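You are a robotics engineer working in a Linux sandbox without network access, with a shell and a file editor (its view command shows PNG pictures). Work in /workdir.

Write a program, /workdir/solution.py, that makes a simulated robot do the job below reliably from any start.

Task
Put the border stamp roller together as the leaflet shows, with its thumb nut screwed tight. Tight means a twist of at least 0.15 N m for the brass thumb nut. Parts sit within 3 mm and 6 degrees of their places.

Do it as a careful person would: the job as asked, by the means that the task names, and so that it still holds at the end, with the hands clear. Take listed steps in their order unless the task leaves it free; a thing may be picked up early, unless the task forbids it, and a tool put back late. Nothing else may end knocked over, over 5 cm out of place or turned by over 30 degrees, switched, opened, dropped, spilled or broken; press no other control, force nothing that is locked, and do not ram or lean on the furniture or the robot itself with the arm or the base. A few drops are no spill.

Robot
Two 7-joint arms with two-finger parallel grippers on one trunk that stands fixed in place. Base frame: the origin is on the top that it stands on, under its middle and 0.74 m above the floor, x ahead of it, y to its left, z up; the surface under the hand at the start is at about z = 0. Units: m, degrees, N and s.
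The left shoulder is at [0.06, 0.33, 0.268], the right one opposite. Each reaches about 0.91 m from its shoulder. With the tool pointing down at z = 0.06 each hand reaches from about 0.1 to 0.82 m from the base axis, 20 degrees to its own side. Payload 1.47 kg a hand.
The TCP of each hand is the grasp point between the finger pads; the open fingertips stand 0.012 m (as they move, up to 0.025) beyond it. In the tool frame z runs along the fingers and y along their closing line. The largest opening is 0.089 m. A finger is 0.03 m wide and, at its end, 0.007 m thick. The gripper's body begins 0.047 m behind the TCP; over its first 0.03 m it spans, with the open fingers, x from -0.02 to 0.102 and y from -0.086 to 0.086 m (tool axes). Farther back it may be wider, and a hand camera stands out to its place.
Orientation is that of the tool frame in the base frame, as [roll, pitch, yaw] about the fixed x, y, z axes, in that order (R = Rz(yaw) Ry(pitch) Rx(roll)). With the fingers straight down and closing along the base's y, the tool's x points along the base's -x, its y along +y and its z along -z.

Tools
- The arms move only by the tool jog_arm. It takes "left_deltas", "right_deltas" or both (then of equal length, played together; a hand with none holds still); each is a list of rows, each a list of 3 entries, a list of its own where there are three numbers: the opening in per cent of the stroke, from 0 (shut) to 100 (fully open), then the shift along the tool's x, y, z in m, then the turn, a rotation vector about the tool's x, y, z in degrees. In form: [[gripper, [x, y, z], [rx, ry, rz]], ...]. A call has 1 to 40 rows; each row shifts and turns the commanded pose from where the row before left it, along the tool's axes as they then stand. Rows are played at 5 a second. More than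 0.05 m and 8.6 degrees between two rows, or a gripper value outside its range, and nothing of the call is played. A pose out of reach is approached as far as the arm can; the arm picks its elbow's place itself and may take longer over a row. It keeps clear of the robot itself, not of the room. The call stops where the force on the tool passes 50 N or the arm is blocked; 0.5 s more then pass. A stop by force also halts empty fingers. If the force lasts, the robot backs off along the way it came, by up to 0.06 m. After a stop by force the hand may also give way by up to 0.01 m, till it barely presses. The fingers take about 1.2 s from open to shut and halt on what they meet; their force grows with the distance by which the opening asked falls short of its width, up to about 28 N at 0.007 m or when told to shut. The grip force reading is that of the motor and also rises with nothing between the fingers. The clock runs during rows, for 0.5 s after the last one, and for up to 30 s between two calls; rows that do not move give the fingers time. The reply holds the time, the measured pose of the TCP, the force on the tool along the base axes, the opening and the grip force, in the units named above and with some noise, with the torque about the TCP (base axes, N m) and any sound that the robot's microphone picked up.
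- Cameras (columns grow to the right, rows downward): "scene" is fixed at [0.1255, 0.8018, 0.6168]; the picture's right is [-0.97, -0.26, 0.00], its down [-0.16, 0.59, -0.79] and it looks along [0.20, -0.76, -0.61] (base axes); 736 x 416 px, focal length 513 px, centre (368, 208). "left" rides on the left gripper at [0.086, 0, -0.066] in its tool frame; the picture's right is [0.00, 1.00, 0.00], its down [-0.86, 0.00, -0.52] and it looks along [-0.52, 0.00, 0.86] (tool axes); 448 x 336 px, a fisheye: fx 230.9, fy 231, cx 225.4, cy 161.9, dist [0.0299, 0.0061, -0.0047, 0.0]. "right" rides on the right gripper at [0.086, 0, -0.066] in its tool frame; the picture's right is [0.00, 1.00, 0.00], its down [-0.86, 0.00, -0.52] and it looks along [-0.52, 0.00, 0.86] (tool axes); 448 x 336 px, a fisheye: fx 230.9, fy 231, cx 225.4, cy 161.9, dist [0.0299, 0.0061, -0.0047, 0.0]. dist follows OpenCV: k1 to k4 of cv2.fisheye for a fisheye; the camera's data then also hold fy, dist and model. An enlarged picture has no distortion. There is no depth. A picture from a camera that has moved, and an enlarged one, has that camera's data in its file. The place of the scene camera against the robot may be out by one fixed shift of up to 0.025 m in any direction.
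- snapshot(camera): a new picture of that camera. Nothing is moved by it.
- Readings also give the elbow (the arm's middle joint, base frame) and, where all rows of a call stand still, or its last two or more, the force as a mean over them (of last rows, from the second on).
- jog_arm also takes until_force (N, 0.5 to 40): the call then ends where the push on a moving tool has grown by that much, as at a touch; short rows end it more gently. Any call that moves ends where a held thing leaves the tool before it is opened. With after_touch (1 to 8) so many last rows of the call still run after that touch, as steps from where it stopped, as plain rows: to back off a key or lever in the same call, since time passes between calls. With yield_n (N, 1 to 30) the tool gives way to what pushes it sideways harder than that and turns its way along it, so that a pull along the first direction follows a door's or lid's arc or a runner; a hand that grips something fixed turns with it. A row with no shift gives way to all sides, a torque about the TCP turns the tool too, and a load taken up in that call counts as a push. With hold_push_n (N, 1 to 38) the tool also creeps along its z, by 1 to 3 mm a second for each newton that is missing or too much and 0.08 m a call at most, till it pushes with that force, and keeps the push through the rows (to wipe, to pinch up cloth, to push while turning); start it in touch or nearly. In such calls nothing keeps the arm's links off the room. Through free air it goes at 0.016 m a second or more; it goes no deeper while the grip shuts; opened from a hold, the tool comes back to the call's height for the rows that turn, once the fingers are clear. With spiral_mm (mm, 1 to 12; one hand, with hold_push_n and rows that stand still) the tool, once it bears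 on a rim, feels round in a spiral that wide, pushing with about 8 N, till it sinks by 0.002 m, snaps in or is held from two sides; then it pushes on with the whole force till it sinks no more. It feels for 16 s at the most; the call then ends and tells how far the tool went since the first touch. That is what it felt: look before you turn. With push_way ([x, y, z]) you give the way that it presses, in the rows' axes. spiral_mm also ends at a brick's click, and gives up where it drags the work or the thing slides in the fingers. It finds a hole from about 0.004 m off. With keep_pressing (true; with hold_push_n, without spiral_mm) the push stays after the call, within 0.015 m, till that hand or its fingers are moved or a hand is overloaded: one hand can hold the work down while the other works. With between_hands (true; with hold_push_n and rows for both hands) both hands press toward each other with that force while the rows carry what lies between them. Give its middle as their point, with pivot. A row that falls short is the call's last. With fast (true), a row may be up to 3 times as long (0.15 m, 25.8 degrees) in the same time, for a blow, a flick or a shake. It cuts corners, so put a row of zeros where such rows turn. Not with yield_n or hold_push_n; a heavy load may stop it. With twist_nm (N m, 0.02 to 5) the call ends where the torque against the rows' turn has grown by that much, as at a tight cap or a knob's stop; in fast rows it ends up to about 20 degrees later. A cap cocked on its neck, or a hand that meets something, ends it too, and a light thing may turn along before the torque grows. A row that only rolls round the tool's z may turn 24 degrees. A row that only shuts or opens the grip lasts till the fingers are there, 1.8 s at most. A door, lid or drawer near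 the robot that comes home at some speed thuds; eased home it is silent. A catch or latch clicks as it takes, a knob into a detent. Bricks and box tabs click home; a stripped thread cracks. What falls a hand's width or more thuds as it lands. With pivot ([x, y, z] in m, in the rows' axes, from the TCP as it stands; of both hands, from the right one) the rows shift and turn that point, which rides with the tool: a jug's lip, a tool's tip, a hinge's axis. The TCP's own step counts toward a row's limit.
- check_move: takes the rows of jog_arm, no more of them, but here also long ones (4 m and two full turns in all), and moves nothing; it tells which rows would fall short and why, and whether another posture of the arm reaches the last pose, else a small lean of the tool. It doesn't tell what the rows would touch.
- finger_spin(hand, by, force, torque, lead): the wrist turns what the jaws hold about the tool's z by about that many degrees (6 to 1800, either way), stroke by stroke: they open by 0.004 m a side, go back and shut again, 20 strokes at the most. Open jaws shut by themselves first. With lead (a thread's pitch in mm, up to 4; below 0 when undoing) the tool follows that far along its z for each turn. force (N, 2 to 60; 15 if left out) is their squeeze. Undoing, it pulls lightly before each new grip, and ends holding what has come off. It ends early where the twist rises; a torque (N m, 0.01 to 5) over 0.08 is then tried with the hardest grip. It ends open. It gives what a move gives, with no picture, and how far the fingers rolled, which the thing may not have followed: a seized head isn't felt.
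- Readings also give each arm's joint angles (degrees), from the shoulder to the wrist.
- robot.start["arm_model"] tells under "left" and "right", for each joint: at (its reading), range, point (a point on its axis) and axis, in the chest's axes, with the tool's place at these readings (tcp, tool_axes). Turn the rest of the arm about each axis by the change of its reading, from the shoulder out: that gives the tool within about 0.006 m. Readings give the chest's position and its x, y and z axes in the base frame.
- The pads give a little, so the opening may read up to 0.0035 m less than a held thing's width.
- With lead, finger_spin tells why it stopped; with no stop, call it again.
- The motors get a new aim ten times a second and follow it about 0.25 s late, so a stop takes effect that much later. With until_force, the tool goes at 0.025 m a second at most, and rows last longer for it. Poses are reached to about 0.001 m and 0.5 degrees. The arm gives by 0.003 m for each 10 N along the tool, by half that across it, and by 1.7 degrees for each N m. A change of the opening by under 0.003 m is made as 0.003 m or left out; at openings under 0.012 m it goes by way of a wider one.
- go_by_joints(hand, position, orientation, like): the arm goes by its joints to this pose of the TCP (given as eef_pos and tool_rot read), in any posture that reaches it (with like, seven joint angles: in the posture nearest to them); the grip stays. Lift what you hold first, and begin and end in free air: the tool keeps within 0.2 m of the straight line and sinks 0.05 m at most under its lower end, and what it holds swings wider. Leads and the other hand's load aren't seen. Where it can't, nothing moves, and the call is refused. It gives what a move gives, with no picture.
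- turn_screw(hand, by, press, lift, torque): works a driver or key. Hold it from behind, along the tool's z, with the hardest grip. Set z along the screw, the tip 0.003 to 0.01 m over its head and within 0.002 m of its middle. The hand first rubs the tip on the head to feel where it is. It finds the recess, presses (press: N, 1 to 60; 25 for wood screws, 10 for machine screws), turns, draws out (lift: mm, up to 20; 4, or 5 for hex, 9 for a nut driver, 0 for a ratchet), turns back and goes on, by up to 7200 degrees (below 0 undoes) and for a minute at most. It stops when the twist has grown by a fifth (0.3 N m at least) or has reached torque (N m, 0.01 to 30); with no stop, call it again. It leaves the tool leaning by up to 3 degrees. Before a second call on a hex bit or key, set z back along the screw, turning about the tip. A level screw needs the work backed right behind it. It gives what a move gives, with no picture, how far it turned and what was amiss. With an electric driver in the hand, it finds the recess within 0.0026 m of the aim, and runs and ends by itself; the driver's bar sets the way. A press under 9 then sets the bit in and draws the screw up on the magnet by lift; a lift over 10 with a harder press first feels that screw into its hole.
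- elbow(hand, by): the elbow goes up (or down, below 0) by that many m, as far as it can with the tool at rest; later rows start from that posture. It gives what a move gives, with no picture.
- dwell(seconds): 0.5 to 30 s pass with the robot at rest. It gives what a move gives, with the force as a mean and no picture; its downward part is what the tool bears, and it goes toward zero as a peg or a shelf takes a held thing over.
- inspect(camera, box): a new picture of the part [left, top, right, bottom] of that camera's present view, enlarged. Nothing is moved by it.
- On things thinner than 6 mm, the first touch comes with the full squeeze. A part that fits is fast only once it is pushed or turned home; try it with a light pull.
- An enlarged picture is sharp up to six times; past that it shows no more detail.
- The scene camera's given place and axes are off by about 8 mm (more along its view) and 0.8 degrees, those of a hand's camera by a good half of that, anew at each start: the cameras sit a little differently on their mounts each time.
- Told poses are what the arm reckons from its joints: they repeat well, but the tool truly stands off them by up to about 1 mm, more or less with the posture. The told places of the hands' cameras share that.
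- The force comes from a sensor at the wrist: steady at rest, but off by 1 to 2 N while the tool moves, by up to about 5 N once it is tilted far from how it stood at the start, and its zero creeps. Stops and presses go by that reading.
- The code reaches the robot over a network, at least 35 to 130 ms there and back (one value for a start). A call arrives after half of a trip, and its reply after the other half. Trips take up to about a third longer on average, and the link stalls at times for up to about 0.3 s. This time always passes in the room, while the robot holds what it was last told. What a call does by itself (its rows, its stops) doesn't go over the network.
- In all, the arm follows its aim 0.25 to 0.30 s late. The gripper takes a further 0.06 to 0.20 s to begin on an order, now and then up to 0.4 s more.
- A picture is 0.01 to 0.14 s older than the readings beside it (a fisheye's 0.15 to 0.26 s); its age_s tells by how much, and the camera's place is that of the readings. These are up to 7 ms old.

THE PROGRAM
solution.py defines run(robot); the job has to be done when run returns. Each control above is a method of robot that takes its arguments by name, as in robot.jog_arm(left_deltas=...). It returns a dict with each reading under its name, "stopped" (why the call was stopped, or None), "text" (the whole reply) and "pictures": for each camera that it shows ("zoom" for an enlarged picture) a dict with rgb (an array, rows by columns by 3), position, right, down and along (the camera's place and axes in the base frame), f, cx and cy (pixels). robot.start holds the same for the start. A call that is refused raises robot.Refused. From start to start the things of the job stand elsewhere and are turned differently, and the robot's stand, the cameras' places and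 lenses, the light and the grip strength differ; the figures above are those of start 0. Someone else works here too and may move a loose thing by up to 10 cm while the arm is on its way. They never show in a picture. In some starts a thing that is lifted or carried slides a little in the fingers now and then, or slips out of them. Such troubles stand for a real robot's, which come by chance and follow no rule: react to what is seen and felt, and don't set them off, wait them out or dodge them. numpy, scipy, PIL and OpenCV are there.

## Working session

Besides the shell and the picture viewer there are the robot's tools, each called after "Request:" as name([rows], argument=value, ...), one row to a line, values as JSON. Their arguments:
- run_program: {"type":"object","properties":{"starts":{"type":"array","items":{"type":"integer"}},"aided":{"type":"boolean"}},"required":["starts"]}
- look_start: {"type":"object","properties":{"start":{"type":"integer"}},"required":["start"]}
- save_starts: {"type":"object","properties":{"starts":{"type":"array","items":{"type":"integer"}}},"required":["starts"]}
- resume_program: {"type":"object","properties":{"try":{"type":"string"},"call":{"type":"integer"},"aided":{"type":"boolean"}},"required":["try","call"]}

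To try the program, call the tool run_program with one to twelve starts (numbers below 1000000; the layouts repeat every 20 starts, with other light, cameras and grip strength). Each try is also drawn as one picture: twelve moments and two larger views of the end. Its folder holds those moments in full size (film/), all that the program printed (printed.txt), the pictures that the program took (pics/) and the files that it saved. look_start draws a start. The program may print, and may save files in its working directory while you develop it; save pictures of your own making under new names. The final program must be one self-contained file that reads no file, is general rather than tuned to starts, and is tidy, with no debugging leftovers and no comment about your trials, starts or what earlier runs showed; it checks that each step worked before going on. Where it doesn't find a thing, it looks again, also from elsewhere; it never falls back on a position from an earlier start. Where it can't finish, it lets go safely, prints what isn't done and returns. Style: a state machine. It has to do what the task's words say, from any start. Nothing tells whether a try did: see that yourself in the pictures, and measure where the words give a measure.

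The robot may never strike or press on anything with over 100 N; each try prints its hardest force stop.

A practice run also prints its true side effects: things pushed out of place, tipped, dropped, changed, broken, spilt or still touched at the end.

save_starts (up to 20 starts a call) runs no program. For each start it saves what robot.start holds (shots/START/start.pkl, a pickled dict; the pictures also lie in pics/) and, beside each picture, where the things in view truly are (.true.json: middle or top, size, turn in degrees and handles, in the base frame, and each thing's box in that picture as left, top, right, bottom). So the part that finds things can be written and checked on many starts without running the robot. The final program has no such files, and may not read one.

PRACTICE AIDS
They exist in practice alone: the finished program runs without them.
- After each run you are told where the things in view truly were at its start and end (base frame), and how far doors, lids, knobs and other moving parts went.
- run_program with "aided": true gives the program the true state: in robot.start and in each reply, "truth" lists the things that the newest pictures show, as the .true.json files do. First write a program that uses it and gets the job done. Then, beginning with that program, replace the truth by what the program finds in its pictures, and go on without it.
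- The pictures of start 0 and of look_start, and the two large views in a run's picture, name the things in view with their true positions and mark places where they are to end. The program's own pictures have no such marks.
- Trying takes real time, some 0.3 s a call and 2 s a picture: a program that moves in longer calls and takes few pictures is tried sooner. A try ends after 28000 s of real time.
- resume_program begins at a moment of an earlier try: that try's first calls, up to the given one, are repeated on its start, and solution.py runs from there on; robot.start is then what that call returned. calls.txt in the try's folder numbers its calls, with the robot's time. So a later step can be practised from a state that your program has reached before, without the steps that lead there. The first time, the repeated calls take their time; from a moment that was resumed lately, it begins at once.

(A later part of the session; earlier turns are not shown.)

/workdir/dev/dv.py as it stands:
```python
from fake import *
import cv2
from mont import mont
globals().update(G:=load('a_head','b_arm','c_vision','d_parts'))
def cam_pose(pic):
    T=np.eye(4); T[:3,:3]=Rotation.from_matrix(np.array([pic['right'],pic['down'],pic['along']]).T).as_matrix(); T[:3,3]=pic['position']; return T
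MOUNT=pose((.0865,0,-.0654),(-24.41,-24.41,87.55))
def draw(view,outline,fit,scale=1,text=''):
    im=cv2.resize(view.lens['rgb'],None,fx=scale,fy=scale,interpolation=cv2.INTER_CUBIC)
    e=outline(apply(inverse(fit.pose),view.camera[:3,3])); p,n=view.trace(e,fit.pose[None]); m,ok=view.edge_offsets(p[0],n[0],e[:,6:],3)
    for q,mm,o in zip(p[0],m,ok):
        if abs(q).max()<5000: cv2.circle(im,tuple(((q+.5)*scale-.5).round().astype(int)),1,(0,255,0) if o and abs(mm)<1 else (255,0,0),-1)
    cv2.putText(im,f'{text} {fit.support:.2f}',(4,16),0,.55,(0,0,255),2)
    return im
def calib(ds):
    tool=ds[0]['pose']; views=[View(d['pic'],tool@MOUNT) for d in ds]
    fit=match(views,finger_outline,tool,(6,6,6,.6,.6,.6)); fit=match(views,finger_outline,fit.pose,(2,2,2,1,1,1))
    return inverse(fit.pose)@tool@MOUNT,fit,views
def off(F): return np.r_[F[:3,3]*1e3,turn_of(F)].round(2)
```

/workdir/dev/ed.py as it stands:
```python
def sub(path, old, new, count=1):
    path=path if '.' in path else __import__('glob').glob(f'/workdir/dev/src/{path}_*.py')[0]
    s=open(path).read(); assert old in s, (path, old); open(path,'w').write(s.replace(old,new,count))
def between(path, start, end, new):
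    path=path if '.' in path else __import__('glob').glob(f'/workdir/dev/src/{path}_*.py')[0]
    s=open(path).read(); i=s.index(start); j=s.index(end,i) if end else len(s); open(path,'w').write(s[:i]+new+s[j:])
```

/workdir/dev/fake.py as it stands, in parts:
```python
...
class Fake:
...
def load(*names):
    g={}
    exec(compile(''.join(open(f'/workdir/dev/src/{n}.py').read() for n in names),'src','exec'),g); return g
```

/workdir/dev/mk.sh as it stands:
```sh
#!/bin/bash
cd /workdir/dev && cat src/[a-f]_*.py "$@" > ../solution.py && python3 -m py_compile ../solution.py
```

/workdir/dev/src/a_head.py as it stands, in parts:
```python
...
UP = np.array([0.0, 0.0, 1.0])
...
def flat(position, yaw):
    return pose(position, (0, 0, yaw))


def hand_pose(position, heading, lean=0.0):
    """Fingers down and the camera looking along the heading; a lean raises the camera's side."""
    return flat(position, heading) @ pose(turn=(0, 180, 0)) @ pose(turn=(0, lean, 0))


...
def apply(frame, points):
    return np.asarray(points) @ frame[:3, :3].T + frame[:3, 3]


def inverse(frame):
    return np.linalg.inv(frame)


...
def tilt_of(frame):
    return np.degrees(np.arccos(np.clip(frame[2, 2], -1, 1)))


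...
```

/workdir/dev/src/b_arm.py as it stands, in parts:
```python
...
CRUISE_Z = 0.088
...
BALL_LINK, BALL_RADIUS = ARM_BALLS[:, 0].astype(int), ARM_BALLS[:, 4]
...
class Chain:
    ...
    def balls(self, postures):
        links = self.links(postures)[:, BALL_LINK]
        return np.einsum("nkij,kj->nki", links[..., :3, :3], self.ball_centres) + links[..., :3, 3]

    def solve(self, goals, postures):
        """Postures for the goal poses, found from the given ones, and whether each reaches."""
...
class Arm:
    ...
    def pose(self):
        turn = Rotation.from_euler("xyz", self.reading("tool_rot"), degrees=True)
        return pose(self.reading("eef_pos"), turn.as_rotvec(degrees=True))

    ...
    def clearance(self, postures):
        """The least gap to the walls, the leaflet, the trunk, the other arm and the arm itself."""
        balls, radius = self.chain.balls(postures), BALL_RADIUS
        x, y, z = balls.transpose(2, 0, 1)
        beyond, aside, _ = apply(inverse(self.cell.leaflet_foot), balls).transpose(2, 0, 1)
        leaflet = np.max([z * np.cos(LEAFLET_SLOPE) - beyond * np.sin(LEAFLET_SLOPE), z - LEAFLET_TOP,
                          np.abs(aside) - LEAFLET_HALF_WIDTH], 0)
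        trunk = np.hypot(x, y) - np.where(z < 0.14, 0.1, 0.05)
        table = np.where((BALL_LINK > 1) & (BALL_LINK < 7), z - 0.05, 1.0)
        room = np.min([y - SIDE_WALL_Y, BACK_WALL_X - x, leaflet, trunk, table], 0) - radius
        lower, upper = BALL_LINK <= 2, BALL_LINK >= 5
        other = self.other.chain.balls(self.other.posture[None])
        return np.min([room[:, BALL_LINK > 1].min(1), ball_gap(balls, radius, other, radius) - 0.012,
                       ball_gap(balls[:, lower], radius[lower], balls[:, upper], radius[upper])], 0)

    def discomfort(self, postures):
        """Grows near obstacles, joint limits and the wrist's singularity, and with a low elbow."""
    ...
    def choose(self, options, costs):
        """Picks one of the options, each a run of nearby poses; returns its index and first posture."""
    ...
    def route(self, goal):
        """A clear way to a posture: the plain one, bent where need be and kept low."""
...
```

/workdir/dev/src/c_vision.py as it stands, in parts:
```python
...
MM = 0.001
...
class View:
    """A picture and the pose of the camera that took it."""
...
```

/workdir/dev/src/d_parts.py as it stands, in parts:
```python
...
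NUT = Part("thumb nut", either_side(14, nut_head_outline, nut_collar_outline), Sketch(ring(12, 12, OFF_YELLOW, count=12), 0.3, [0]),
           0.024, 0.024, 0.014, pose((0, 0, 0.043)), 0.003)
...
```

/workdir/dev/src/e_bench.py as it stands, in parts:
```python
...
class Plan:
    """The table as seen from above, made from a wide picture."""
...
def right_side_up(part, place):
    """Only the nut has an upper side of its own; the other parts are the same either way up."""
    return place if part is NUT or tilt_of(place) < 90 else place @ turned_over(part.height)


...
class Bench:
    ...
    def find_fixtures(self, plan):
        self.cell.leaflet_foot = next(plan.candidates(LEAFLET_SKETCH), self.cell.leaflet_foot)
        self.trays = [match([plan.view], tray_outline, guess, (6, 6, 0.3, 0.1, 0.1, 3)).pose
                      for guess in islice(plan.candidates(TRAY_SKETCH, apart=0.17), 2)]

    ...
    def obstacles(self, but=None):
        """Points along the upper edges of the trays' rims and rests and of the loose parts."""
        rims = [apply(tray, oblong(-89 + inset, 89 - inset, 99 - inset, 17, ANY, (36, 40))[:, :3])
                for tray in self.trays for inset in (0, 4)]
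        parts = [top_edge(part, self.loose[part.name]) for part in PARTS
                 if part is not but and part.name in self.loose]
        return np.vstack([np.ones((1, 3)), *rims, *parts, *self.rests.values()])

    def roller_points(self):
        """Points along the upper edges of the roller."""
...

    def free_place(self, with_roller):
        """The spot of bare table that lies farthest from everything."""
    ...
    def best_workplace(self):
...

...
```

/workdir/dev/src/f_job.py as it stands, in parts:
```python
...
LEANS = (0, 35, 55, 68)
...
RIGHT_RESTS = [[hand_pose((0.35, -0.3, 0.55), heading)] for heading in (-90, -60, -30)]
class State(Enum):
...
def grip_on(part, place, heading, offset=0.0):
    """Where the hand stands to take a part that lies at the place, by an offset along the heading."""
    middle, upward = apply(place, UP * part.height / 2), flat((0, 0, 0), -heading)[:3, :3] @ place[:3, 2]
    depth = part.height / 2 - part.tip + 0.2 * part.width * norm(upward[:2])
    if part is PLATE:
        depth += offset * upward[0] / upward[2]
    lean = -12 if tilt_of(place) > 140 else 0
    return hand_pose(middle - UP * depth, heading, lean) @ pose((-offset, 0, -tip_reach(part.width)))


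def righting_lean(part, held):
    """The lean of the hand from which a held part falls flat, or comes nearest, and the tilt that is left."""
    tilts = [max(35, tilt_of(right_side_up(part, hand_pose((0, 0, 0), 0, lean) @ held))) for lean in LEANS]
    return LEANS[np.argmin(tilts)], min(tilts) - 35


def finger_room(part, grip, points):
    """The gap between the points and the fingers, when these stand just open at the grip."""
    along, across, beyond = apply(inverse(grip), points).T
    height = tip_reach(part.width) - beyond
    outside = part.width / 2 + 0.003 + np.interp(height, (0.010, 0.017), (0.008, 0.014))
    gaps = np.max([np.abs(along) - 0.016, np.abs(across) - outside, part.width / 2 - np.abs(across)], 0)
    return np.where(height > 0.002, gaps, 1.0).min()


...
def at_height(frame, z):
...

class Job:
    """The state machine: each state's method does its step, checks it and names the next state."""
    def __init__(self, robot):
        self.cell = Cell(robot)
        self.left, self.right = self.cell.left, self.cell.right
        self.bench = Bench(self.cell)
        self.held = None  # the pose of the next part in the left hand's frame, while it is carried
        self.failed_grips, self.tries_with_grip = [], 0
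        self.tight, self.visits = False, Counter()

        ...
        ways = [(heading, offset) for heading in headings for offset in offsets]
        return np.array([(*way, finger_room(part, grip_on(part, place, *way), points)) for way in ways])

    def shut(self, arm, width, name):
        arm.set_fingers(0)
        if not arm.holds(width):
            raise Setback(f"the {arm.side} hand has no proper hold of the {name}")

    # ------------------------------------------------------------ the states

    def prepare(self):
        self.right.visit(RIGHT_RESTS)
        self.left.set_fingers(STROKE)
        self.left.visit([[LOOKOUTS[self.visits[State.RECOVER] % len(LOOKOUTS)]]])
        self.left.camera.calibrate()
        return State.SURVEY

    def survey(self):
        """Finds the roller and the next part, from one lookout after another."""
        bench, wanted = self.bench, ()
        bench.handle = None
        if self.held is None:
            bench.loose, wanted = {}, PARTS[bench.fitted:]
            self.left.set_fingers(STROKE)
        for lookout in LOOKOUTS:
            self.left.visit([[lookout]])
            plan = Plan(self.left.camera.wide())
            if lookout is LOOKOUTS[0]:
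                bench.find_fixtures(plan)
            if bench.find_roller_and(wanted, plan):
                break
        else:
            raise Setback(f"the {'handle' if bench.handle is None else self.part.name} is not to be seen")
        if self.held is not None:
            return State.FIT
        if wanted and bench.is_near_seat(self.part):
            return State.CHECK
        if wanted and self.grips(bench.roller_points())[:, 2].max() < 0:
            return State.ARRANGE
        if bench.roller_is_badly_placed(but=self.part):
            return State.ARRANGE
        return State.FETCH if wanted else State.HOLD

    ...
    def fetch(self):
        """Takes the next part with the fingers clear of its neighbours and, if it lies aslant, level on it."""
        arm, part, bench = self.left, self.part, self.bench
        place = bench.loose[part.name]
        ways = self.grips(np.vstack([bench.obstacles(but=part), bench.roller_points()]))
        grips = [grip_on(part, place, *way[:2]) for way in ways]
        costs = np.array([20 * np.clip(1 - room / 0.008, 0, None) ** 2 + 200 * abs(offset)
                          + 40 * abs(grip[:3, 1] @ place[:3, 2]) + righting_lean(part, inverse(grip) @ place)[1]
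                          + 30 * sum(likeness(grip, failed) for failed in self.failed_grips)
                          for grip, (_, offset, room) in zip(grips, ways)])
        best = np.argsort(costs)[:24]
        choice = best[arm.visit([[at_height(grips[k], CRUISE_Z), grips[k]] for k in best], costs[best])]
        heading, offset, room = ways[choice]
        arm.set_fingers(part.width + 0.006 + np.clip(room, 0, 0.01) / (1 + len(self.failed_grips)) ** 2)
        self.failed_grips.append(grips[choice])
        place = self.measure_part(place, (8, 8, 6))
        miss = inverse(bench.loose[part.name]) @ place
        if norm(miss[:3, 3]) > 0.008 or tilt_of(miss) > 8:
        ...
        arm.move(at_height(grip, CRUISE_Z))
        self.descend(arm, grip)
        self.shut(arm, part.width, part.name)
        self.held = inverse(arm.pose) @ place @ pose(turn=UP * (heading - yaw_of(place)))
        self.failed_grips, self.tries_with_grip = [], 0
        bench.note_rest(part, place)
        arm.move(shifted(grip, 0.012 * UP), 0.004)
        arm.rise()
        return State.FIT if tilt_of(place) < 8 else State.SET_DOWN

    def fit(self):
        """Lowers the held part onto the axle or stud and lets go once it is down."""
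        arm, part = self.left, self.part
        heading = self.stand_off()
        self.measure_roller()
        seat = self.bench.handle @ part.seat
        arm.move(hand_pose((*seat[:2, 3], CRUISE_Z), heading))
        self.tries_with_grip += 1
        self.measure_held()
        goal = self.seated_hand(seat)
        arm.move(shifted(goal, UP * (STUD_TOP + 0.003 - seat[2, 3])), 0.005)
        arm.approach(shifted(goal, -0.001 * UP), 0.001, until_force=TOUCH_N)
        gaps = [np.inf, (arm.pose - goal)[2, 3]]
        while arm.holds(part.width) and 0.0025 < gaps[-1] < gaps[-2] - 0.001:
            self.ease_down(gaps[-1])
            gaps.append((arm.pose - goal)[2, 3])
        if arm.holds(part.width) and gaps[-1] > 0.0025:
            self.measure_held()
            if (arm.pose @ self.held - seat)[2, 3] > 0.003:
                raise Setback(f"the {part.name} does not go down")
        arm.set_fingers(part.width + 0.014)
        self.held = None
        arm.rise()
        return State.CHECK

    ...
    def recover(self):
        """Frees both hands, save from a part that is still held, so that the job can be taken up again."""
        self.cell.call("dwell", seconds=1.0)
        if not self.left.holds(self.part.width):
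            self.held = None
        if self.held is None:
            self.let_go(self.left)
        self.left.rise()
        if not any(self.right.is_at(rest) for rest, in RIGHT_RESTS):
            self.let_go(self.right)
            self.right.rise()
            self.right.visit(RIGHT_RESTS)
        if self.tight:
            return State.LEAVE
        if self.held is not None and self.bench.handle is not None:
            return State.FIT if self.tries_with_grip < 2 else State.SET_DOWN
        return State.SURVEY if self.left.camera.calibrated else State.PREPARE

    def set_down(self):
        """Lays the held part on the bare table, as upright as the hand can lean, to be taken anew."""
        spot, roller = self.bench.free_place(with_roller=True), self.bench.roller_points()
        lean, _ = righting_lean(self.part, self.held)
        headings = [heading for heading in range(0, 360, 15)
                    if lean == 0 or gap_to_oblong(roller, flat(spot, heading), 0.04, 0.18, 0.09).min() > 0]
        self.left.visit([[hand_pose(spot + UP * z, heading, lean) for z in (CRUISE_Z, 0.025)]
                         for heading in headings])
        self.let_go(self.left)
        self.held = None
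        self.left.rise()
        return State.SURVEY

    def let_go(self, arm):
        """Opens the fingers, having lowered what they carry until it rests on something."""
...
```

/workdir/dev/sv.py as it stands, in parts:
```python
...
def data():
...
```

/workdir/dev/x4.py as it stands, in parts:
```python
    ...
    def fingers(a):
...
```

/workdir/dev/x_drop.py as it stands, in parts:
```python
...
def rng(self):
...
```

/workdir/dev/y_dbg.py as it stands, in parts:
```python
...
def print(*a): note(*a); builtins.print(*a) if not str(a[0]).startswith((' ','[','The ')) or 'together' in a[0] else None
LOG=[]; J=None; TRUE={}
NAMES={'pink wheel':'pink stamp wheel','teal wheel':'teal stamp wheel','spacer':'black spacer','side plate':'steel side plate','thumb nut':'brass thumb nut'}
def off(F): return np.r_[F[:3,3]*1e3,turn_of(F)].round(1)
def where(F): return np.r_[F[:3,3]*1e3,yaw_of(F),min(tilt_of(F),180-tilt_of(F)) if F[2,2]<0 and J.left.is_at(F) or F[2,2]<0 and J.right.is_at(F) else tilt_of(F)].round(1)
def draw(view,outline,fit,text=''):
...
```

```bash
cd /workdir/dev; cat t32.py; cat y_dbg.py; cat x_drop.py; cat drops.py; cat fake.py; ls ../runs | tail -20
```

```text
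from sv import *
globals().update(load('a_head','b_arm','c_vision','d_parts','e_bench','f_job'))
D=data()
for k in D:
    T=D[k][0]; J=Job(Fake(k-20)); c=J.cell; b=J.bench; plan=Plan(View(*D[k][1]['wide']))
    b.find_fixtures(plan); out=[]
    for t in b.trays:
        tt=min(truepose(T,'tray'),key=lambda q:norm((q-t)[:2,3])); out+=[*((t-tt)[:2,3]*1e3),wrap(yaw_of(t)-yaw_of(tt),180)]
    b.handle=b.best_workplace(); b.fitted=4
    # right arm at rest
    i,q=c.right.choose(RIGHT_RESTS,0.); c.readings['right_joint angles']=np.degrees(q)
    spot,roller=b.free_place(True),b.roller_points(); res=[]
    for lean in (35,55,68):
        hs=[h for h in range(0,360,15) if gap_to_oblong(roller,flat(spot,h),.04,.18,.09).min()>0]
        try:
            i,q=c.left.choose([[hand_pose(spot+UP*z,h,lean) for z in (CRUISE_Z,.025)] for h in hs],0.)
            try: c.left.route(q); ok=''
            except Setback: ok='noway'
            res.append((hs[i],round(c.left.discomfort(q[None])[0],1),ok))
        except (Setback,ValueError,ZeroDivisionError) as e: res.append(None)
    print(k,np.array(out).round(1),spot[:2],b.handle[:2,3],round(yaw_of(b.handle)),len(hs),res)


import pickle
np.set_printoptions(precision=2,suppress=True,linewidth=220)
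import builtins
def note(*a):
    with open('dbg.txt','a') as f: builtins.print(*a,file=f)
def print(*a): note(*a); builtins.print(*a) if not str(a[0]).startswith((' ','[','The ')) or 'together' in a[0] else None
LOG=[]; J=None; TRUE={}
NAMES={'pink wheel':'pink stamp wheel','teal wheel':'teal stamp wheel','spacer':'black spacer','side plate':'steel side plate','thumb nut':'brass thumb nut'}
def off(F): return np.r_[F[:3,3]*1e3,turn_of(F)].round(1)
def where(F): return np.r_[F[:3,3]*1e3,yaw_of(F),min(tilt_of(F),180-tilt_of(F)) if F[2,2]<0 and J.left.is_at(F) or F[2,2]<0 and J.right.is_at(F) else tilt_of(F)].round(1)
def draw(view,outline,fit,text=''):
    im=view.lens['rgb'].copy()
    e=outline(apply(inverse(fit.pose),view.camera[:3,3])); p,n=view.trace(e,fit.pose[None]); m,ok=view.edge_offsets(p[0],n[0],e[:,6:],3)
    for q,mm,o in zip(p[0],m,ok):
        if abs(q).max()<5000: cv2.circle(im,tuple(q.round().astype(int)),1,(0,255,0) if o and abs(mm)<1 else (255,0,0),-1)
    cv2.putText(im,f'{text} {fit.support:.2f}',(4,16),0,.55,(0,0,255),2)
    return im
_match=match
def match(views,outline,guess,spread):
    f=_match(views,outline,guess,spread); name=next((p.name for p in PARTS if p.outline is outline),'fingers' if outline is finger_outline else 'roller')
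    LOG.append(dict(tag=name,pic=views[0].lens,camera=views[0].camera,pose=f.pose,support=f.support,guess=guess,spread=spread,fitted=J.bench.fitted,state=J.now,hand=J.left.pose,truth=dict(TRUE)))
    cv2.imwrite(f'v{len(LOG):03d}.jpg',draw(views[0],outline,f,f'{len(LOG)} {name}')[...,::-1])
    t=TRUE.get(NAMES.get(name)); extra=''
    if t: extra=f" true {np.array(t['centre'])*1e3-[0,0,next(p.height for p in PARTS if p.name==name)*500]} {t['yaw']} {t['tilt']}"
    print(f'    v{len(LOG)} {name} {f.support:.2f} at',where(f.pose),'d',off(inverse(guess)@f.pose)[[0,1,2,5]],extra)
    return f
_call=Cell.call
def call(self,control,**a):
    r=_call(self,control,**a)
    for t in r.get('truth',[]) or []: TRUE[t['name']]=t
    if control in('jog_arm','finger_spin') or r.get('stopped'):
        side=a.get('hand') or ('left' if 'left_deltas' in a else 'right'); arm=getattr(self,side); rows=a.get(side+'_deltas',[])
        opt={k:v for k,v in a.items() if 'deltas' not in k and k not in('hand','pivot','position','orientation','like')}
        if opt and len(rows)!=1 or r.get('stopped') or len(rows)==1 and rows[0][0]==0 and not np.any(rows[0][1]):
            print(f"      [{r['time_s']:.0f}] {side} {control} {len(rows)} {opt}",where(arm.pose),'F',arm.reading('contact_force'),'Tz',arm.reading('ft_torque')[2],'w',round(arm.width*1e3,1),(r.get('stopped') or '')[:70].replace('the force on the tool changed by as much as','FORCE'),r.get('fingers rolled',''))
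    for l in r['text'].split('\n'):
        if l.startswith(('sound','heard','micro')): print('      SOUND',l)
    return r
Cell.call=call
def _wrap(name):
    f=getattr(Job,name)
    def g(self):
        self.now=name; print(f"[{self.cell.readings['time_s']:.0f}] {name.upper()} fitted={self.bench.fitted}"); return f(self)
    setattr(Job,name,g)
for s in State:
    if s is not State.END: _wrap(s.name.lower())
_seated=Job.seated_hand
def seated(self,seat):
    print('    held',off(pose(turn=(0,180,0))@self.held@flat((0,0,0),-yaw_of(pose(turn=(0,180,0))@self.held)))); return _seated(self,seat)
Job.seated_hand=seated
_approach=Arm.approach
def approach(self,goal,step,**o):
    s=_approach(self,goal,step,**o)
    if J.now=='fit' and J.held is not None and step<=.005 and J.bench.handle is not None:
        e=inverse(J.bench.handle@J.part.seat)@self.pose@J.held; print('      rel seat',np.r_[e[:3,3]*1e3,wrap(yaw_of(e),180)],'aim err',(self.pose-goal)[:3,3]*1e3)
    return s
Arm.approach=approach
def run(robot):
    global J
    LOG.clear(); TRUE.clear(); J=Job(robot)
    try: J.run()
    finally: pickle.dump(LOG,open('log.pkl','wb'))

MOST_VISITS=60
DROPS=2
_rng=None; _n={}
def _drop(self,d,key,tag):
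    _n[key]=_n.get(key,0)+1
    self.left.move(shifted(self.left.pose,d)); self.left.set_fingers(self.part.width+0.012)
    self.held=None
    raise Setback(f'TEST DROP {self.part.name} {tag}')
def rng(self):
    global _rng
    if _rng is None: _rng=np.random.default_rng(int(abs(self.bench.handle[0,3])*1e7))
    return _rng
_mh=Job.measure_held
def mh(self):
    _mh(self); key=self.part.name
    if _n.get(key,0)<DROPS and self.left.pose[2,3]>0.085:
        r=rng(self).uniform(0.002,0.04); a=rng(self).uniform(0,2*np.pi); d=np.array([r*np.cos(a),r*np.sin(a),0])
        _drop(self,d,key,(d@self.bench.handle[:3,:3]*1e3).round()[:2])
Job.measure_held=mh
_fit=Job.fit
def fit(self):
    key=self.part.name+'t'
    if not _n.get(key):
        d=(self.bench.handle-self.left.pose)[:3,3]*[1,1,0]; d=d/norm(d)*rng(self).uniform(0.0,0.1)
        _drop(self,d,key,f'tray {norm(d)*1e3:.0f}')
    return _fit(self)
Job.fit=fit
_sv=Job.survey
def sv(self):
    self._fails=getattr(self,'_fails',0)+1
    if self._fails>5: return State.GIVE_UP
    return _sv(self)
Job.survey=sv
_sh=Job.shut
def sh(self,arm,w,name):
    _sh(self,arm,w,name)
    if name!='handle': self._fails=0
Job.shut=sh
Job.hold=lambda self: State.END
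_run=run
def run(robot):
    global _rng
    _rng=None; _n.clear(); _run(robot)
def print(*a):
    note(*a)
    if str(a[0]).startswith('Not done'): builtins.print(*a)
import sys,glob,re
for d in sorted(glob.glob(f'/workdir/runs/{sys.argv[1]}_start*')):
    L=open(d+'/dbg.txt').read().split('\n'); print('==',d.split('/')[-1])
    idx=[i for i,l in enumerate(L) if 'TEST DROP' in l or 'left the tool' in l and not l.startswith(' ')]
    for a,b in zip(idx,idx[1:]+[len(L)]):
        seg=L[a:b]; name=re.search(r'DROP (pink wheel|teal wheel|spacer|side plate|thumb nut)',L[a])
        name=name.group(1) if name else None
        tr=next((re.search(r'true (.*)',l).group(1) for l in seg if name and f' {name} ' in l and 'true' in l),'')
        st=[]
        for l in seg[1:]:
            m=re.match(r'\[\d+\] (\w+)',l)
            if m and m.group(1)!='RECOVER': st.append(m.group(1)[:3].lower())
            elif l and l[0] not in ' [': st.append('<'+('on' if l.endswith('is on.') else l.split(': ')[-1][-22:])+'>')
        st=' '.join(st); st=st[:st.index('<on>')+4] if '<on>' in st else st
        print(' ',L[a].split('DROP ')[-1][:32].ljust(26),tr.ljust(32),st[:170])
import pickle,sys,json,time
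import numpy as np
np.set_printoptions(precision=4,suppress=True,linewidth=200)
class Fake:
    class Refused(Exception): pass
    def __init__(s,i): s.start=pickle.load(open(f'/workdir/shots/{i}/start.pkl','rb'))
def truth(i):
    T={}
    for c in ['scene','left','right']:
        for t in json.load(open(f'/workdir/shots/{i}/pics/000_{c}.true.json'))['things']: T[t['name']]=t
    return T
def load(*names):
    g={}
    exec(compile(''.join(open(f'/workdir/dev/src/{n}.py').read() for n in names),'src','exec'),g); return g
016_start40
017_start41
018_start42
018_start43
018_start44
018_start45
018_start46
018_start47
019_start48
019_start49
019_start50
019_start51
019_start52
019_start53
020_start54
020_start55
020_start56
020_start57
020_start58
020_start59
```

```bash
cd /workdir/dev; cat > t33.py <<'E'
from sv import *
globals().update(load('a_head','b_arm','c_vision','d_parts','e_bench','f_job'))
D=data()
k=list(D)[0]
T=D[k][0]; J=Job(Fake(k-20)); c=J.cell; b=J.bench; plan=Plan(View(*D[k][1]['wide']))
b.find_fixtures(plan); b.handle=b.best_workplace(); b.fitted=4
i,q=c.right.choose(RIGHT_RESTS,0.); c.readings['right_joint angles']=np.degrees(q)
spot=b.free_place(True); print(spot, np.degrees(c.left.chain.low),np.degrees(c.left.chain.high))
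A=c.left; rng=np.random.default_rng(0)
for lean in (55,62,68,80,90):
  for h in range(0,360,30):
    g=hand_pose(spot+UP*.025,h,lean); n=300
    s=rng.uniform(A.chain.low,A.chain.high,(n,7))
    q,ok=A.chain.solve(np.tile(g,(n,1,1)),s)
    if not ok.any(): print(lean,h,'unreachable'); continue
    q=q[ok]; cl=A.clearance(q); j=cl.argmax(); B=A.chain.balls(q[j:j+1])[0]
    low=np.where((BALL_LINK>1),B[:,2]-BALL_RADIUS,1)
    print(lean,h,ok.sum(),round(cl[j]*1e3),np.degrees(q[j]).round(),'low',low[BALL_LINK<7].min().round(3),low[BALL_LINK==7].round(3))
E
python3 t33.py
```

```text
[0.38 0.21 0.  ] [-175. -116. -175.   -3. -175.  -95. -175.] [175. 118. 175. 181. 175. 178. 175.]
55 0 68 -21 [-112. -113.   78.   95.   75.  150.  133.] low 0.088 [0.04  0.026 0.026 0.112 0.01  0.009]
55 30 91 19 [-116. -113.   81.  107.   90.  158.  156.] low 0.088 [0.04  0.026 0.026 0.112 0.009 0.009]
55 60 101 38 [ -76.   64.   66.  134.  -18.   55. -111.] low 0.088 [0.04  0.026 0.026 0.112 0.009 0.009]
55 90 125 38 [ -64.   63.   52.  122. -172.  -34.   60.] low 0.088 [0.04  0.026 0.026 0.112 0.009 0.009]
55 120 114 38 [  92.  -67. -121.  145. -172.   -5.   68.] low 0.088 [0.04  0.026 0.026 0.112 0.009 0.009]
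55 150 57 38 [ 114.   37.  -75.  173.  167.   59. -137.] low 0.088 [0.04  0.026 0.026 0.112 0.009 0.009]
55 180 93 38 [ 123.   35.  -73.  163. -149.   28. -149.] low 0.088 [0.04  0.026 0.026 0.112 0.009 0.009]
55 210 114 38 [ 136.  -83. -103.  163. -132.  126.  141.] low 0.088 [0.04  0.026 0.026 0.112 0.009 0.009]
55 240 117 38 [-124.  -20.  172.  142.  -59.   60.  159.] low 0.088 [0.04  0.026 0.026 0.112 0.009 0.009]
55 270 91 38 [ -24.   96.   87.  119.  -89.  145. -171.] low 0.088 [0.04  0.026 0.026 0.112 0.009 0.009]
55 300 84 38 [ 161.  -68. -113.  105.  -56.  116. -163.] low 0.088 [0.04  0.026 0.026 0.112 0.009 0.009]
55 330 81 1 [ -99. -113.   81.   95.   63.  136.  114.] low 0.088 [0.04  0.026 0.026 0.112 0.01  0.009]
62 0 65 -51 [ -43.  115.   98.   90.  -57.  133. -107.] low 0.006 [0.029 0.02  0.02  0.11  0.009 0.009]
62 30 78 11 [  59.  115. -100.  101.   90.  164.  154.] low 0.069 [0.029 0.02  0.02  0.11  0.009 0.009]
62 60 81 19 [ 129.  -85. -116.   97.  162.  -67.   71.] low 0.069 [0.029 0.02  0.02  0.11  0.009 0.009]
62 90 115 19 [-71.  77.  60. 120. 172. -38.  72.] low 0.069 [0.029 0.02  0.02  0.11  0.009 0.009]
62 120 109 19 [-92.  76.  59. 143. 172.  -7.  77.] low 0.069 [0.029 0.02  0.02  0.11  0.009 0.009]
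62 150 50 19 [  70.  -85. -132.  164.  171.   28.   69.] low 0.069 [0.029 0.02  0.02  0.11  0.009 0.009]
62 180 81 19 [ 112.   25.  -61.  167. -137.   46. -163.] low 0.069 [0.029 0.02  0.02  0.11  0.009 0.009]
62 210 119 19 [ 140.  -89. -109.  163. -143.  137.  140.] low 0.069 [0.029 0.02  0.02  0.11  0.009 0.009]
62 240 105 19 [-120.  -25.  172.  139.  -59.   66.  162.] low 0.069 [0.029 0.02  0.02  0.11  0.009 0.009]
62 270 74 19 [ -18.   88.   80.  114.  -83.  141. -170.] low 0.069 [0.029 0.02  0.02  0.11  0.009 0.009]
62 300 60 19 [ -12.   68.   61.   99.  -54.  120. -164.] low 0.069 [0.029 0.02  0.02  0.11  0.009 0.009]
62 330 64 -27 [-103. -113.   82.   87.   60.  139.  114.] low 0.069 [0.029 0.02  0.02  0.11  0.009 0.009]
68 0 61 -76 [-120. -113.   80.   81.   70.  157.  132.] low 0.052 [0.02  0.015 0.015 0.108 0.008 0.008]
68 30 65 -5 [-124. -113.   83.   96.   88.  165.  153.] low 0.052 [0.02  0.015 0.015 0.108 0.008 0.008]
68 60 95 1 [ -72.   68.   60.  127.   -7.   63. -121.] low 0.051 [0.02  0.015 0.015 0.108 0.008 0.008]
68 90 114 1 [ -92.   68.   61.  150.   -1.   32. -118.] low 0.051 [0.02  0.015 0.015 0.108 0.008 0.008]
68 120 106 1 [  84.  -85. -121.  141.  163.  -11.   80.] low 0.051 [0.02  0.015 0.015 0.108 0.008 0.008]
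68 150 59 1 [  99.   44.  -53.  175. -172.   83. -140.] low 0.051 [0.02  0.015 0.015 0.108 0.008 0.008]
68 180 83 1 [-61.  67.  50. 175. 172. 101. 124.] low 0.051 [0.02  0.015 0.015 0.108 0.008 0.008]
68 210 98 1 [ -34.   89.   67.  161. -146.  143.  143.] low 0.051 [0.02  0.015 0.015 0.108 0.008 0.008]
68 240 101 1 [ -19.   93.   78.  135. -109.  152.  172.] low 0.051 [0.02  0.015 0.015 0.108 0.008 0.008]
68 270 103 1 [-125.  -39.  172.  117.  -36.   84.  160.] low 0.051 [0.02  0.015 0.015 0.108 0.008 0.008]
68 300 68 1 [-88. -88. 109.  98.  30. 104. 118.] low 0.051 [0.02  0.015 0.015 0.108 0.008 0.008]
68 330 69 -50 [-106. -113.   83.   81.   56.  141.  114.] low 0.052 [0.02  0.015 0.015 0.108 0.008 0.008]
80 0 61 -90 [ 145. -113.  -89.   73.  -44.  138. -110.] low -0.014 [-0.001  0.003  0.003  0.1    0.007  0.007]
80 30 59 -35 [-130. -113.   86.   85.   85.  170.  152.] low 0.015 [-0.001  0.003  0.003  0.1    0.007  0.007]
80 60 59 -35 [ 112.  -71. -126.  120.    3.   71. -129.] low 0.015 [-0.001  0.003  0.003  0.099  0.006  0.006]
80 90 78 -35 [-115. -112.  116.  144.  172.  170. -130.] low 0.015 [-0.001  0.003  0.003  0.099  0.006  0.006]
80 120 106 -35 [-112.   87.   47.  164.   -3.    5. -130.] low 0.015 [-0.001  0.003  0.003  0.099  0.006  0.006]
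80 150 81 -35 [  98.   62.  -31.  171. -142.   98. -128.] low 0.015 [-0.001  0.003  0.003  0.099  0.006  0.006]
80 180 118 -35 [ -31.  -84.  128.  158. -112.   16. -128.] low 0.015 [-0.001  0.003  0.003  0.099  0.006  0.006]
80 210 83 -35 [163. 101. -43. 153.  53.  31.  89.] low 0.015 [-0.001  0.003  0.003  0.099  0.006  0.006]
80 240 91 -35 [-114.  -39.  172.  130.  -57.   81.  168.] low 0.015 [-0.001  0.003  0.003  0.099  0.006  0.006]
80 270 86 -35 [  -9.  101.   80.  101.  -89.  162. -166.] low 0.015 [-0.001  0.003  0.003  0.099  0.006  0.006]
80 300 59 -35 [ -88. -113.   94.   86.   38.  122.  103.] low 0.015 [-0.001  0.003  0.003  0.099  0.007  0.007]
80 330 59 -92 [-112. -113.   85.   68.   49.  146.  114.] low 0.015 [-0.001  0.003  0.003  0.1    0.007  0.007]
90 0 49 -90 [ 31.  78. -33.  65.  31. 138. 169.] low -0.017 [-0.019 -0.007 -0.007  0.089  0.005  0.005]
90 30 66 -67 [-135. -113.   90.   76.   84.  174.  151.] low -0.017 [-0.019 -0.007 -0.007  0.089  0.005  0.005]
90 60 75 -67 [ 117.  -74. -131.  114.   10.   79. -134.] low -0.017 [-0.019 -0.007 -0.007  0.089  0.005  0.005]
90 90 78 -67 [-121. -109.  120.  138.  172.  174. -133.] low -0.017 [-0.019 -0.007 -0.007  0.089  0.005  0.005]
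90 120 105 -67 [  65.  -92. -136.  158.    8.   17. -144.] low -0.017 [-0.019 -0.007 -0.007  0.089  0.005  0.005]
90 150 64 -67 [-104.  -66.  162.  166. -137.  120. -134.] low -0.017 [-0.019 -0.007 -0.007  0.089  0.005  0.005]
90 180 96 -67 [-108.  106.   13.  158.  100.   67.   95.] low -0.017 [-0.019 -0.007 -0.007  0.089  0.005  0.005]
90 210 63 -67 [172. 111. -39. 148.  49.  42.  97.] low -0.017 [-0.019 -0.007 -0.007  0.089  0.005  0.005]
90 240 71 -67 [117.  72. -49. 129. -18.  62. 140.] low -0.017 [-0.019 -0.007 -0.007  0.089  0.005  0.005]
90 270 49 -67 [-70. -98. 116. 104.  16.  91. 113.] low -0.017 [-0.019 -0.007 -0.007  0.089  0.005  0.005]
90 300 66 -67 [ -92. -113.   98.   78.   30.  125.  105.] low -0.017 [-0.019 -0.007 -0.007  0.089  0.005  0.005]
90 330 59 -122 [ 61. 115. -94.  56.  44. 152. 113.] low -0.017 [-0.019 -0.007 -0.007  0.089  0.005  0.005]
```

```bash
cd /workdir/dev; cat ed.py; cat > e1.py <<'E'
from ed import *
sub('b','z - 0.05, 1.0)','z - 0.04, 1.0)')
between('f','def righting_lean(','def finger_room(','''def tilt_left(part, held, lean):
    """By how much a held part misses the tilts from which it falls flat, at this lean of the hand."""
    return max(0.0, tilt_of(right_side_up(part, hand_pose((0, 0, 0), 0, lean) @ held)) - 35)


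def body_room(hand, points):
    """The gap between the points and the hand behind its fingers."""
    along, across, beyond = apply(inverse(hand), points).T
    return np.max([-0.045 - along, np.abs(across) - 0.09, beyond + 0.04, -0.34 - beyond], 0).min()


''')
sub('f',"self.failed_grips, self.tries_with_grip = [], 0\n        self.tight","self.failed_grips, self.fits_left = [], 0\n        self.tight")
sub('f',"self.failed_grips, self.tries_with_grip = [], 0\n        bench","self.failed_grips, self.fits_left = [], 2 if tilt_of(place) < 8 else 0\n        bench")
sub('f',"return State.FIT if tilt_of(place) < 8 else State.SET_DOWN","return self.state_for_held()")
sub('f',"self.tries_with_grip += 1","self.fits_left -= 1")
sub('f',"return State.FIT if self.tries_with_grip < 2 else State.SET_DOWN","return self.state_for_held()")
sub('f',"""        if self.held is not None:
            return State.FIT
""","""        if self.held is not None:
            return self.state_for_held()
""")
sub('f',"""    # ------------------------------------------------------------ the states
""","""    def state_for_held(self):
        return State.FIT if self.fits_left > 0 else State.SET_DOWN

    # ------------------------------------------------------------ the states
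""")
sub('f',"""+ 40 * abs(grip[:3, 1] @ place[:3, 2]) + righting_lean(part, inverse(grip) @ place)[1]
""","""+ 40 * abs(grip[:3, 1] @ place[:3, 2])
                          + min(tilt_left(part, inverse(grip) @ place, lean) for lean in LEANS)
""")
between('f','        spot, roller = self.bench.free_place','        self.let_go(self.left)\n        self.held = None','''        part, bench = self.part, self.bench
        spot = bench.free_place(with_roller=True) + 0.02 * UP
        points = np.vstack([bench.obstacles(but=part), bench.roller_points()])
        ways = [(hand_pose(spot, heading, lean), lean) for heading in range(0, 360, 30) for lean in LEANS]
        ways = [(hand, lean) for hand, lean in ways if lean == 0 or body_room(hand, points) > -0.015]
        self.left.visit([[at_height(hand, CRUISE_Z), hand] for hand, _ in ways],
                        [3 * tilt_left(part, self.held, lean) + 0.05 * lean - min(0, body_room(hand, points) / MM)
                         for hand, lean in ways])
''')
E
python3 e1.py; cat > t32.py <<'E'
from sv import *
globals().update(load('a_head','b_arm','c_vision','d_parts','e_bench','f_job'))
D=data()
for k in D:
    T=D[k][0]; J=Job(Fake(k-20)); c=J.cell; b=J.bench; plan=Plan(View(*D[k][1]['wide']))
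    b.find_fixtures(plan); b.handle=b.best_workplace(); b.fitted=4
    i,q=c.right.choose(RIGHT_RESTS,0.); c.readings['right_joint angles']=np.degrees(q)
    res=[]
    for tilt in (90,180):
        place=flat((0,0,0),0)@pose(turn=(0,tilt,0))
        g=min((grip_on(NUT,place,h) for h in (0,180)),key=lambda g:tilt_left(NUT,inverse(g)@place,68)); J.held=inverse(g)@place
        def visit(options,costs):
            t=time.time(); i,q=c.left.choose(options,costs)
            try: c.left.route(q); ok=''
            except Setback: ok='noway'
            h=options[i][1]; pts=np.vstack([b.obstacles(),b.roller_points()])
            res.append((len(options),int(180-tilt_of(h)+.5),int(tilt_of(h@J.held)),int(body_room(h,pts)*1e3),round(float(c.left.discomfort(q[None])[0]),1),ok,round(time.time()-t,1))); raise Setback
        c.left.visit=visit
        try: J.set_down()
        except Setback: pass
    print(k,res)
E
python3 t32.py
```

```text
def sub(path, old, new, count=1):
    path=path if '.' in path else __import__('glob').glob(f'/workdir/dev/src/{path}_*.py')[0]
    s=open(path).read(); assert old in s, (path, old); open(path,'w').write(s.replace(old,new,count))
def between(path, start, end, new):
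    path=path if '.' in path else __import__('glob').glob(f'/workdir/dev/src/{path}_*.py')[0]
    s=open(path).read(); i=s.index(start); j=s.index(end,i) if end else len(s); open(path,'w').write(s[:i]+new+s[j:])
20 [(36, 55, 34, 3, 2.0, '', 0.3), (36, 68, 99, -10, 4.3, '', 0.3)]
21 [(36, 55, 34, 0, 2.0, '', 0.3), (36, 68, 99, -13, 5.0, '', 0.3)]
22 [(35, 55, 34, -14, 1.3, '', 0.3), (35, 55, 113, -14, 0.8, '', 0.3)]
23 [(32, 55, 34, -4, 4.9, '', 0.3), (32, 55, 113, -4, 6.0, '', 0.3)]
24 [(47, 55, 34, 7, 0.6, '', 0.4), (47, 68, 99, 0, 0.8, '', 0.4)]
25 [(43, 55, 34, 10, 1.2, '', 0.3), (43, 68, 99, -5, 1.5, '', 0.3)]
26 [(42, 55, 34, 5, 1.4, '', 0.3), (42, 68, 99, -8, 3.7, '', 0.3)]
27 [(40, 55, 34, 5, 1.2, '', 0.3), (40, 68, 99, -7, 5.3, '', 0.3)]
28 [(38, 55, 34, 5, 1.0, '', 0.2), (38, 68, 99, -10, 1.4, '', 0.2)]
29 [(35, 55, 34, 3, 3.0, '', 0.2), (35, 55, 113, 3, 2.9, '', 0.2)]
30 [(37, 55, 34, 2, 1.3, '', 0.2), (37, 68, 99, -12, 2.3, '', 0.2)]
31 [(39, 55, 34, -3, 1.2, '', 0.3), (39, 68, 99, -6, 4.1, '', 0.2)]
32 [(38, 55, 34, 5, 5.2, '', 0.3), (38, 68, 99, -10, 7.9, '', 0.3)]
33 [(36, 55, 34, 4, 5.5, '', 0.3), (36, 68, 99, -12, 1.2, '', 0.2)]
34 [(41, 55, 34, 4, 1.2, '', 0.3), (41, 68, 99, -9, 1.0, '', 0.3)]
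35 [(43, 55, 34, 3, 1.2, '', 0.3), (43, 68, 99, 1, 11.9, '', 0.3)]
36 [(37, 55, 34, 5, 0.8, '', 0.2), (37, 68, 99, -10, 2.4, '', 0.2)]
37 [(39, 55, 34, -1, 1.2, '', 0.3), (39, 68, 99, -14, 1.2, '', 0.3)]
38 [(45, 55, 34, 4, 1.0, '', 0.3), (45, 68, 99, 10, 4.0, '', 0.3)]
39 [(38, 55, 34, 14, 4.4, '', 0.3), (38, 68, 99, 0, 4.1, '', 0.2)]
```

```bash
cd /workdir/dev; python3 - <<'E'
from ed import *
sub('f','lean = -12 if','lean = -15 if')
sub('y_dbg.py',"""    LOG.append(dict(tag""","""    if np.max(spread[3:5])==18 or spread[0]==24: return f
    LOG.append(dict(tag""")
E
./mk.sh y_dbg.py x_drop.py
```

```text
(no output)
```

Request:
run_program(starts=[60,61,62,63], aided=true)

```text
start 60: the program ran to its end; ended at 1105 s after 937 calls; force stops 0; side effects: none; picture: runs/021_start60/film.png
truly, at the start (base frame, m): roller handle middle [0.343, 0.107, 0.025], turned -19.0 degrees; pink stamp wheel middle [0.387, 0.385, 0.012], turned -67.0 degrees; black spacer middle [0.231, -0.051, 0.017], turned -91.0 degrees; teal stamp wheel middle [0.294, 0.395, 0.011], turned -67.0 degrees; steel side plate middle [0.311, -0.088, 0.016], turned -91.0 degrees; brass thumb nut middle [0.23, -0.121, 0.013], turned -91.0 degrees; roller leaflet middle [0.597, 0.052, 0.133], turned -92.0 degrees; stamp wheel tray middle [0.338, 0.392, 0.008], turned -67.0 degrees; roller fittings tray middle [0.266, -0.087, 0.009], turned -91.0 degrees
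truly, at the end (base frame, m): roller handle middle [0.322, 0.129, 0.025], turned -41.0 degrees; pink stamp wheel middle [0.261, 0.182, 0.01], turned 167.0 degrees; teal stamp wheel middle [0.261, 0.182, 0.027], turned 40.0 degrees; steel side plate middle [0.281, 0.165, 0.035], turned 140.0 degrees; brass thumb nut middle [0.147, 0.235, 0.011], turned 131.0 degrees; roller fittings tray middle [0.266, -0.087, 0.009], turned -92.0 degrees; stamp wheel tray middle [0.338, 0.392, 0.008], turned -67.0 degrees; roller leaflet middle [0.597, 0.052, 0.133], turned -92.0 degrees
Not done: the thumb nut is not on, the thumb nut is not tight.

start 61: the program ran to its end; ended at 1129 s after 1078 calls; force stops 0; side effects: none; picture: runs/021_start61/film.png
truly, at the start (base frame, m): roller handle middle [0.264, 0.119, 0.025], turned -1.0 degrees; pink stamp wheel middle [0.318, 0.333, 0.012], turned -101.0 degrees; black spacer middle [0.256, -0.012, 0.017], turned -83.0 degrees; teal stamp wheel middle [0.246, 0.393, 0.011], turned -101.0 degrees; steel side plate middle [0.34, -0.038, 0.016], turned -83.0 degrees; brass thumb nut middle [0.264, -0.082, 0.013], turned -83.0 degrees; roller fittings tray middle [0.295, -0.043, 0.009], turned -83.0 degrees; roller leaflet middle [0.584, 0.158, 0.133], turned -99.0 degrees; stamp wheel tray middle [0.282, 0.366, 0.008], turned -101.0 degrees; iron type holder middle [0.34, 0.64, 0.011], turned -90.0 degrees
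truly, at the end (base frame, m): roller handle middle [0.311, 0.169, 0.025], turned -40.0 degrees; pink stamp wheel middle [0.249, 0.221, 0.01], turned 36.0 degrees; teal stamp wheel middle [0.249, 0.22, 0.027], turned 133.0 degrees; steel side plate middle [0.291, 0.25, 0.011], turned 150.0 degrees; brass thumb nut middle [0.264, -0.082, 0.013], turned -83.0 degrees; roller fittings tray middle [0.295, -0.043, 0.009], turned -83.0 degrees; stamp wheel tray middle [0.282, 0.366, 0.008], turned -101.0 degrees; roller leaflet middle [0.584, 0.158, 0.133], turned -99.0 degrees
Not done: the side plate is not on, the thumb nut is not on, the thumb nut is not tight.

start 62: the program ran to its end; ended at 629 s after 579 calls; force stops 0; side effects: none; picture: runs/021_start62/film.png
truly, at the start (base frame, m): roller handle middle [0.27, 0.061, 0.025], turned 71.0 degrees; pink stamp wheel middle [0.293, 0.266, 0.012], turned -89.0 degrees; black spacer middle [0.194, -0.144, 0.017], turned -79.0 degrees; teal stamp wheel middle [0.21, 0.31, 0.011], turned -89.0 degrees; steel side plate middle [0.279, -0.164, 0.016], turned -79.0 degrees; brass thumb nut middle [0.207, -0.213, 0.013], turned -79.0 degrees; roller leaflet middle [0.487, 0.03, 0.133], turned -94.0 degrees; roller fittings tray middle [0.235, -0.172, 0.009], turned -79.0 degrees; stamp wheel tray middle [0.251, 0.29, 0.008], turned -89.0 degrees
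truly, at the end (base frame, m): roller handle middle [0.31, 0.062, 0.025], turned -75.0 degrees; pink stamp wheel middle [0.289, 0.141, 0.01], turned -18.0 degrees; black spacer middle [0.266, 0.115, 0.011], turned -45.0 degrees; teal stamp wheel middle [0.21, 0.31, 0.011], turned -89.0 degrees; steel side plate middle [0.279, -0.164, 0.016], turned -79.0 degrees; brass thumb nut middle [0.207, -0.213, 0.013], turned -79.0 degrees; iron type holder middle [0.29, 0.59, 0.011], turned -90.0 degrees; stamp wheel tray middle [0.251, 0.29, 0.008], turned -89.0 degrees
Not done: the spacer is not on, the teal wheel is not on, the side plate is not on, the thumb nut is not on, the thumb nut is not tight.

start 63: the program ran to its end; ended at 1276 s after 1026 calls; force stops 0; side effects: none; picture: runs/021_start63/film.png
truly, at the start (base frame, m): roller handle middle [0.183, 0.177, 0.025], turned -71.0 degrees; pink stamp wheel middle [0.31, 0.386, 0.012], turned -81.0 degrees; black spacer middle [0.203, -0.053, 0.017], turned -115.0 degrees; teal stamp wheel middle [0.222, 0.417, 0.011], turned -81.0 degrees; steel side plate middle [0.26, -0.118, 0.016], turned -115.0 degrees; brass thumb nut middle [0.173, -0.116, 0.013], turned -115.0 degrees; roller leaflet middle [0.474, 0.071, 0.133], turned -90.0 degrees; roller fittings tray middle [0.22, -0.099, 0.009], turned -115.0 degrees; stamp wheel tray middle [0.264, 0.404, 0.008], turned -81.0 degrees
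truly, at the end (base frame, m): roller handle middle [0.273, 0.116, 0.025], turned -66.0 degrees; pink stamp wheel middle [0.24, 0.19, 0.01], turned -34.0 degrees; teal stamp wheel middle [0.24, 0.19, 0.027], turned -91.0 degrees; steel side plate middle [0.251, 0.166, 0.035], turned 114.0 degrees; brass thumb nut middle [0.24, 0.19, 0.05], turned 61.0 degrees; roller leaflet middle [0.474, 0.071, 0.133], turned -90.0 degrees; roller fittings tray middle [0.22, -0.099, 0.009], turned -115.0 degrees; stamp wheel tray middle [0.265, 0.404, 0.008], turned -81.0 degrees
```

```bash
cd /workdir/dev; python3 drops.py 021
```

```text
== 021_start60
  pink wheel tray 75.        [344. 329.  11.] -67.0 11        sur fet set sur fet fit
  pink wheel [-13. -23.].    [189. 152.   0.] -3.0 180        sur fet fit
  pink wheel [38. -7.].      [188. 140.   0.] 163.0 0         sur fet fit che <on>
  spacer tray 87.            [243.  35.   0.] -85.0 0         sur fet fit
  spacer [13. -9.].          [266. 125.   0.] -178.0 180      sur fet fit
  spacer [ -4. -16.].        [187.  75.   0.] -99.0 180       sur fet fit che <on>
  teal wheel tray 23.        [289. 374.   6.] -69.0 0         sur fet fit
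  teal wheel [28. -5.].      [240. 138.   8.] -156.0 19       sur fet set sur fet fit
  teal wheel [-1. 15.].      [299. 237.   0.] 158.0 180       sur fet fit che <on>
  side plate tray 97.        [298.  17.  12.] -89.0 17        sur fet set sur fet fit
  side plate [ 14. -14.].    [262. 123.   0.] 160.0 0         sur fet fit
  side plate [-7. -2.].      [278. 168.  46.] -40.0 11        sur fet fet set sur fet fit che <on>
  thumb nut tray 25.         [226. -97.   6.] -89.0 0         sur fet fit
  thumb nut [-14.   4.].     [147. 235.   4.] 131.0 90        sur fet <ot where it should be.> sur fet < there; nothing moved.> sur fet fet <hold of the thumb nut.> sur fet fet <y of the left fingers.> sur fet < there; nothing moved
== 021_start61
  pink wheel tray 68.        [283. 276.  16.] -108.0 0        sur fet fit
  pink wheel [27. 19.].      [209. 202.   0.] -78.0 180       sur fet fit
  pink wheel [30. 26.].      [293. 250.   9.] 127.0 20        sur fet set sur fet fit che <on>
  spacer tray 94.            [249.  72.   8.] -125.0 90       sur fet set sur fet set sur fet fit
  spacer [ 1. -9.].          [240. 203.  16.] -54.0 180       sur fet < there; nothing moved.> sur fet <ot where it should be.> sur fet <ot where it should be.> sur fet fit
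  spacer [11.  1.].          [265. 208.  16.] -149.0 180      sur fet fit che <on>
  teal wheel tray 43.        [246. 350.   6.] -100.0 0        sur fet fit
  teal wheel [ 8. 14.].      [285. 237.  10.] 71.0 157        sur fet set sur fet fit
  teal wheel [-8.  9.].      [244. 267.  16.] 83.0 0          sur fet fit che <on>
  side plate tray 57.        [321.  17.  15.] -86.0 2         sur fet fit
  side plate [-7.  1.].      [291. 250.   9.] 150.0 90        sur <ate is not to be seen.> sur <ate is not to be seen.> sur <ate is not to be seen.> sur <ate is not to be seen.> sur <ate is not to be seen.> giv <humb nut is not tigh
== 021_start62
  pink wheel tray 91.        [258. 167.   0.] -88.0 0         sur fet fit
  pink wheel [ -3. -20.].    [159. 112.   0.] 94.0 180        sur fet fit
  pink wheel [ 33. -10.].    [173. 138.   0.] -152.0 180      sur fet fit che <on>
  spacer tray 15.            [ 195. -125.    6.] -81.0 0      sur fet fit
  spacer [  3. -34.].        [222. 126.  16.] 125.0 0         sur arr sur fet fit
  spacer [  8. -28.].        [266. 115.   8.] -45.0 90        sur fet <ot where it should be.> sur fet <ot where it should be.> sur fet <ot where it should be.> sur fet <ot where it should be.> sur fet <ot where it should be.> giv <
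== 021_start63
  pink wheel tray 31.        [299. 356.   6.] -82.0 0         sur fet fit
  pink wheel [ -9. -14.].    [184. 196.   0.] 31.0 180        sur fet fit
  pink wheel [ 1. -2.].      [240. 189.   4.] -33.0 180       sur che <on>
  spacer tray 49.            [205. -14.   6.] -109.0 0        sur fet fit
  spacer [-20.  13.].        [249. 204.  16.] 131.0 0         sur fet <ot where it should be.> sur fet fit
  spacer [1. 8.].            [318. 290.   0.] -37.0 0         sur fet fit che <on>
  teal wheel tray 57.        [226. 361.   6.] -79.0 0         sur fet fit
  teal wheel [-26. -13.].    [217. 230.   9.] -161.0 20       sur fet set sur fet fit
  teal wheel [-19.  -6.].    [190. 247.   0.] -31.0 180       sur fet fit che <on>
  side plate tray 83.        [241. -28.  16.] -125.0 178      sur fet fit
  side plate [17. -1.].      [301. 142.   0.] 93.0 180        sur fet fit
  side plate [22. 33.].      [304. 194.   0.] -122.0 0        sur fet fit che <on>
  thumb nut tray 75.         [189. -42.   7.] -110.0 15       sur fet set sur fet fit
  thumb nut [-14.  23.].     [280. 241.   0.] -63.0 180       sur fet set < arm has no clear way.> set sur fet fet <y of the left fingers.> sur fet set sur fet fit
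  thumb nut [12. 11.].       [287. 230.   0.] 142.0 0         sur fet fit che <on>
```

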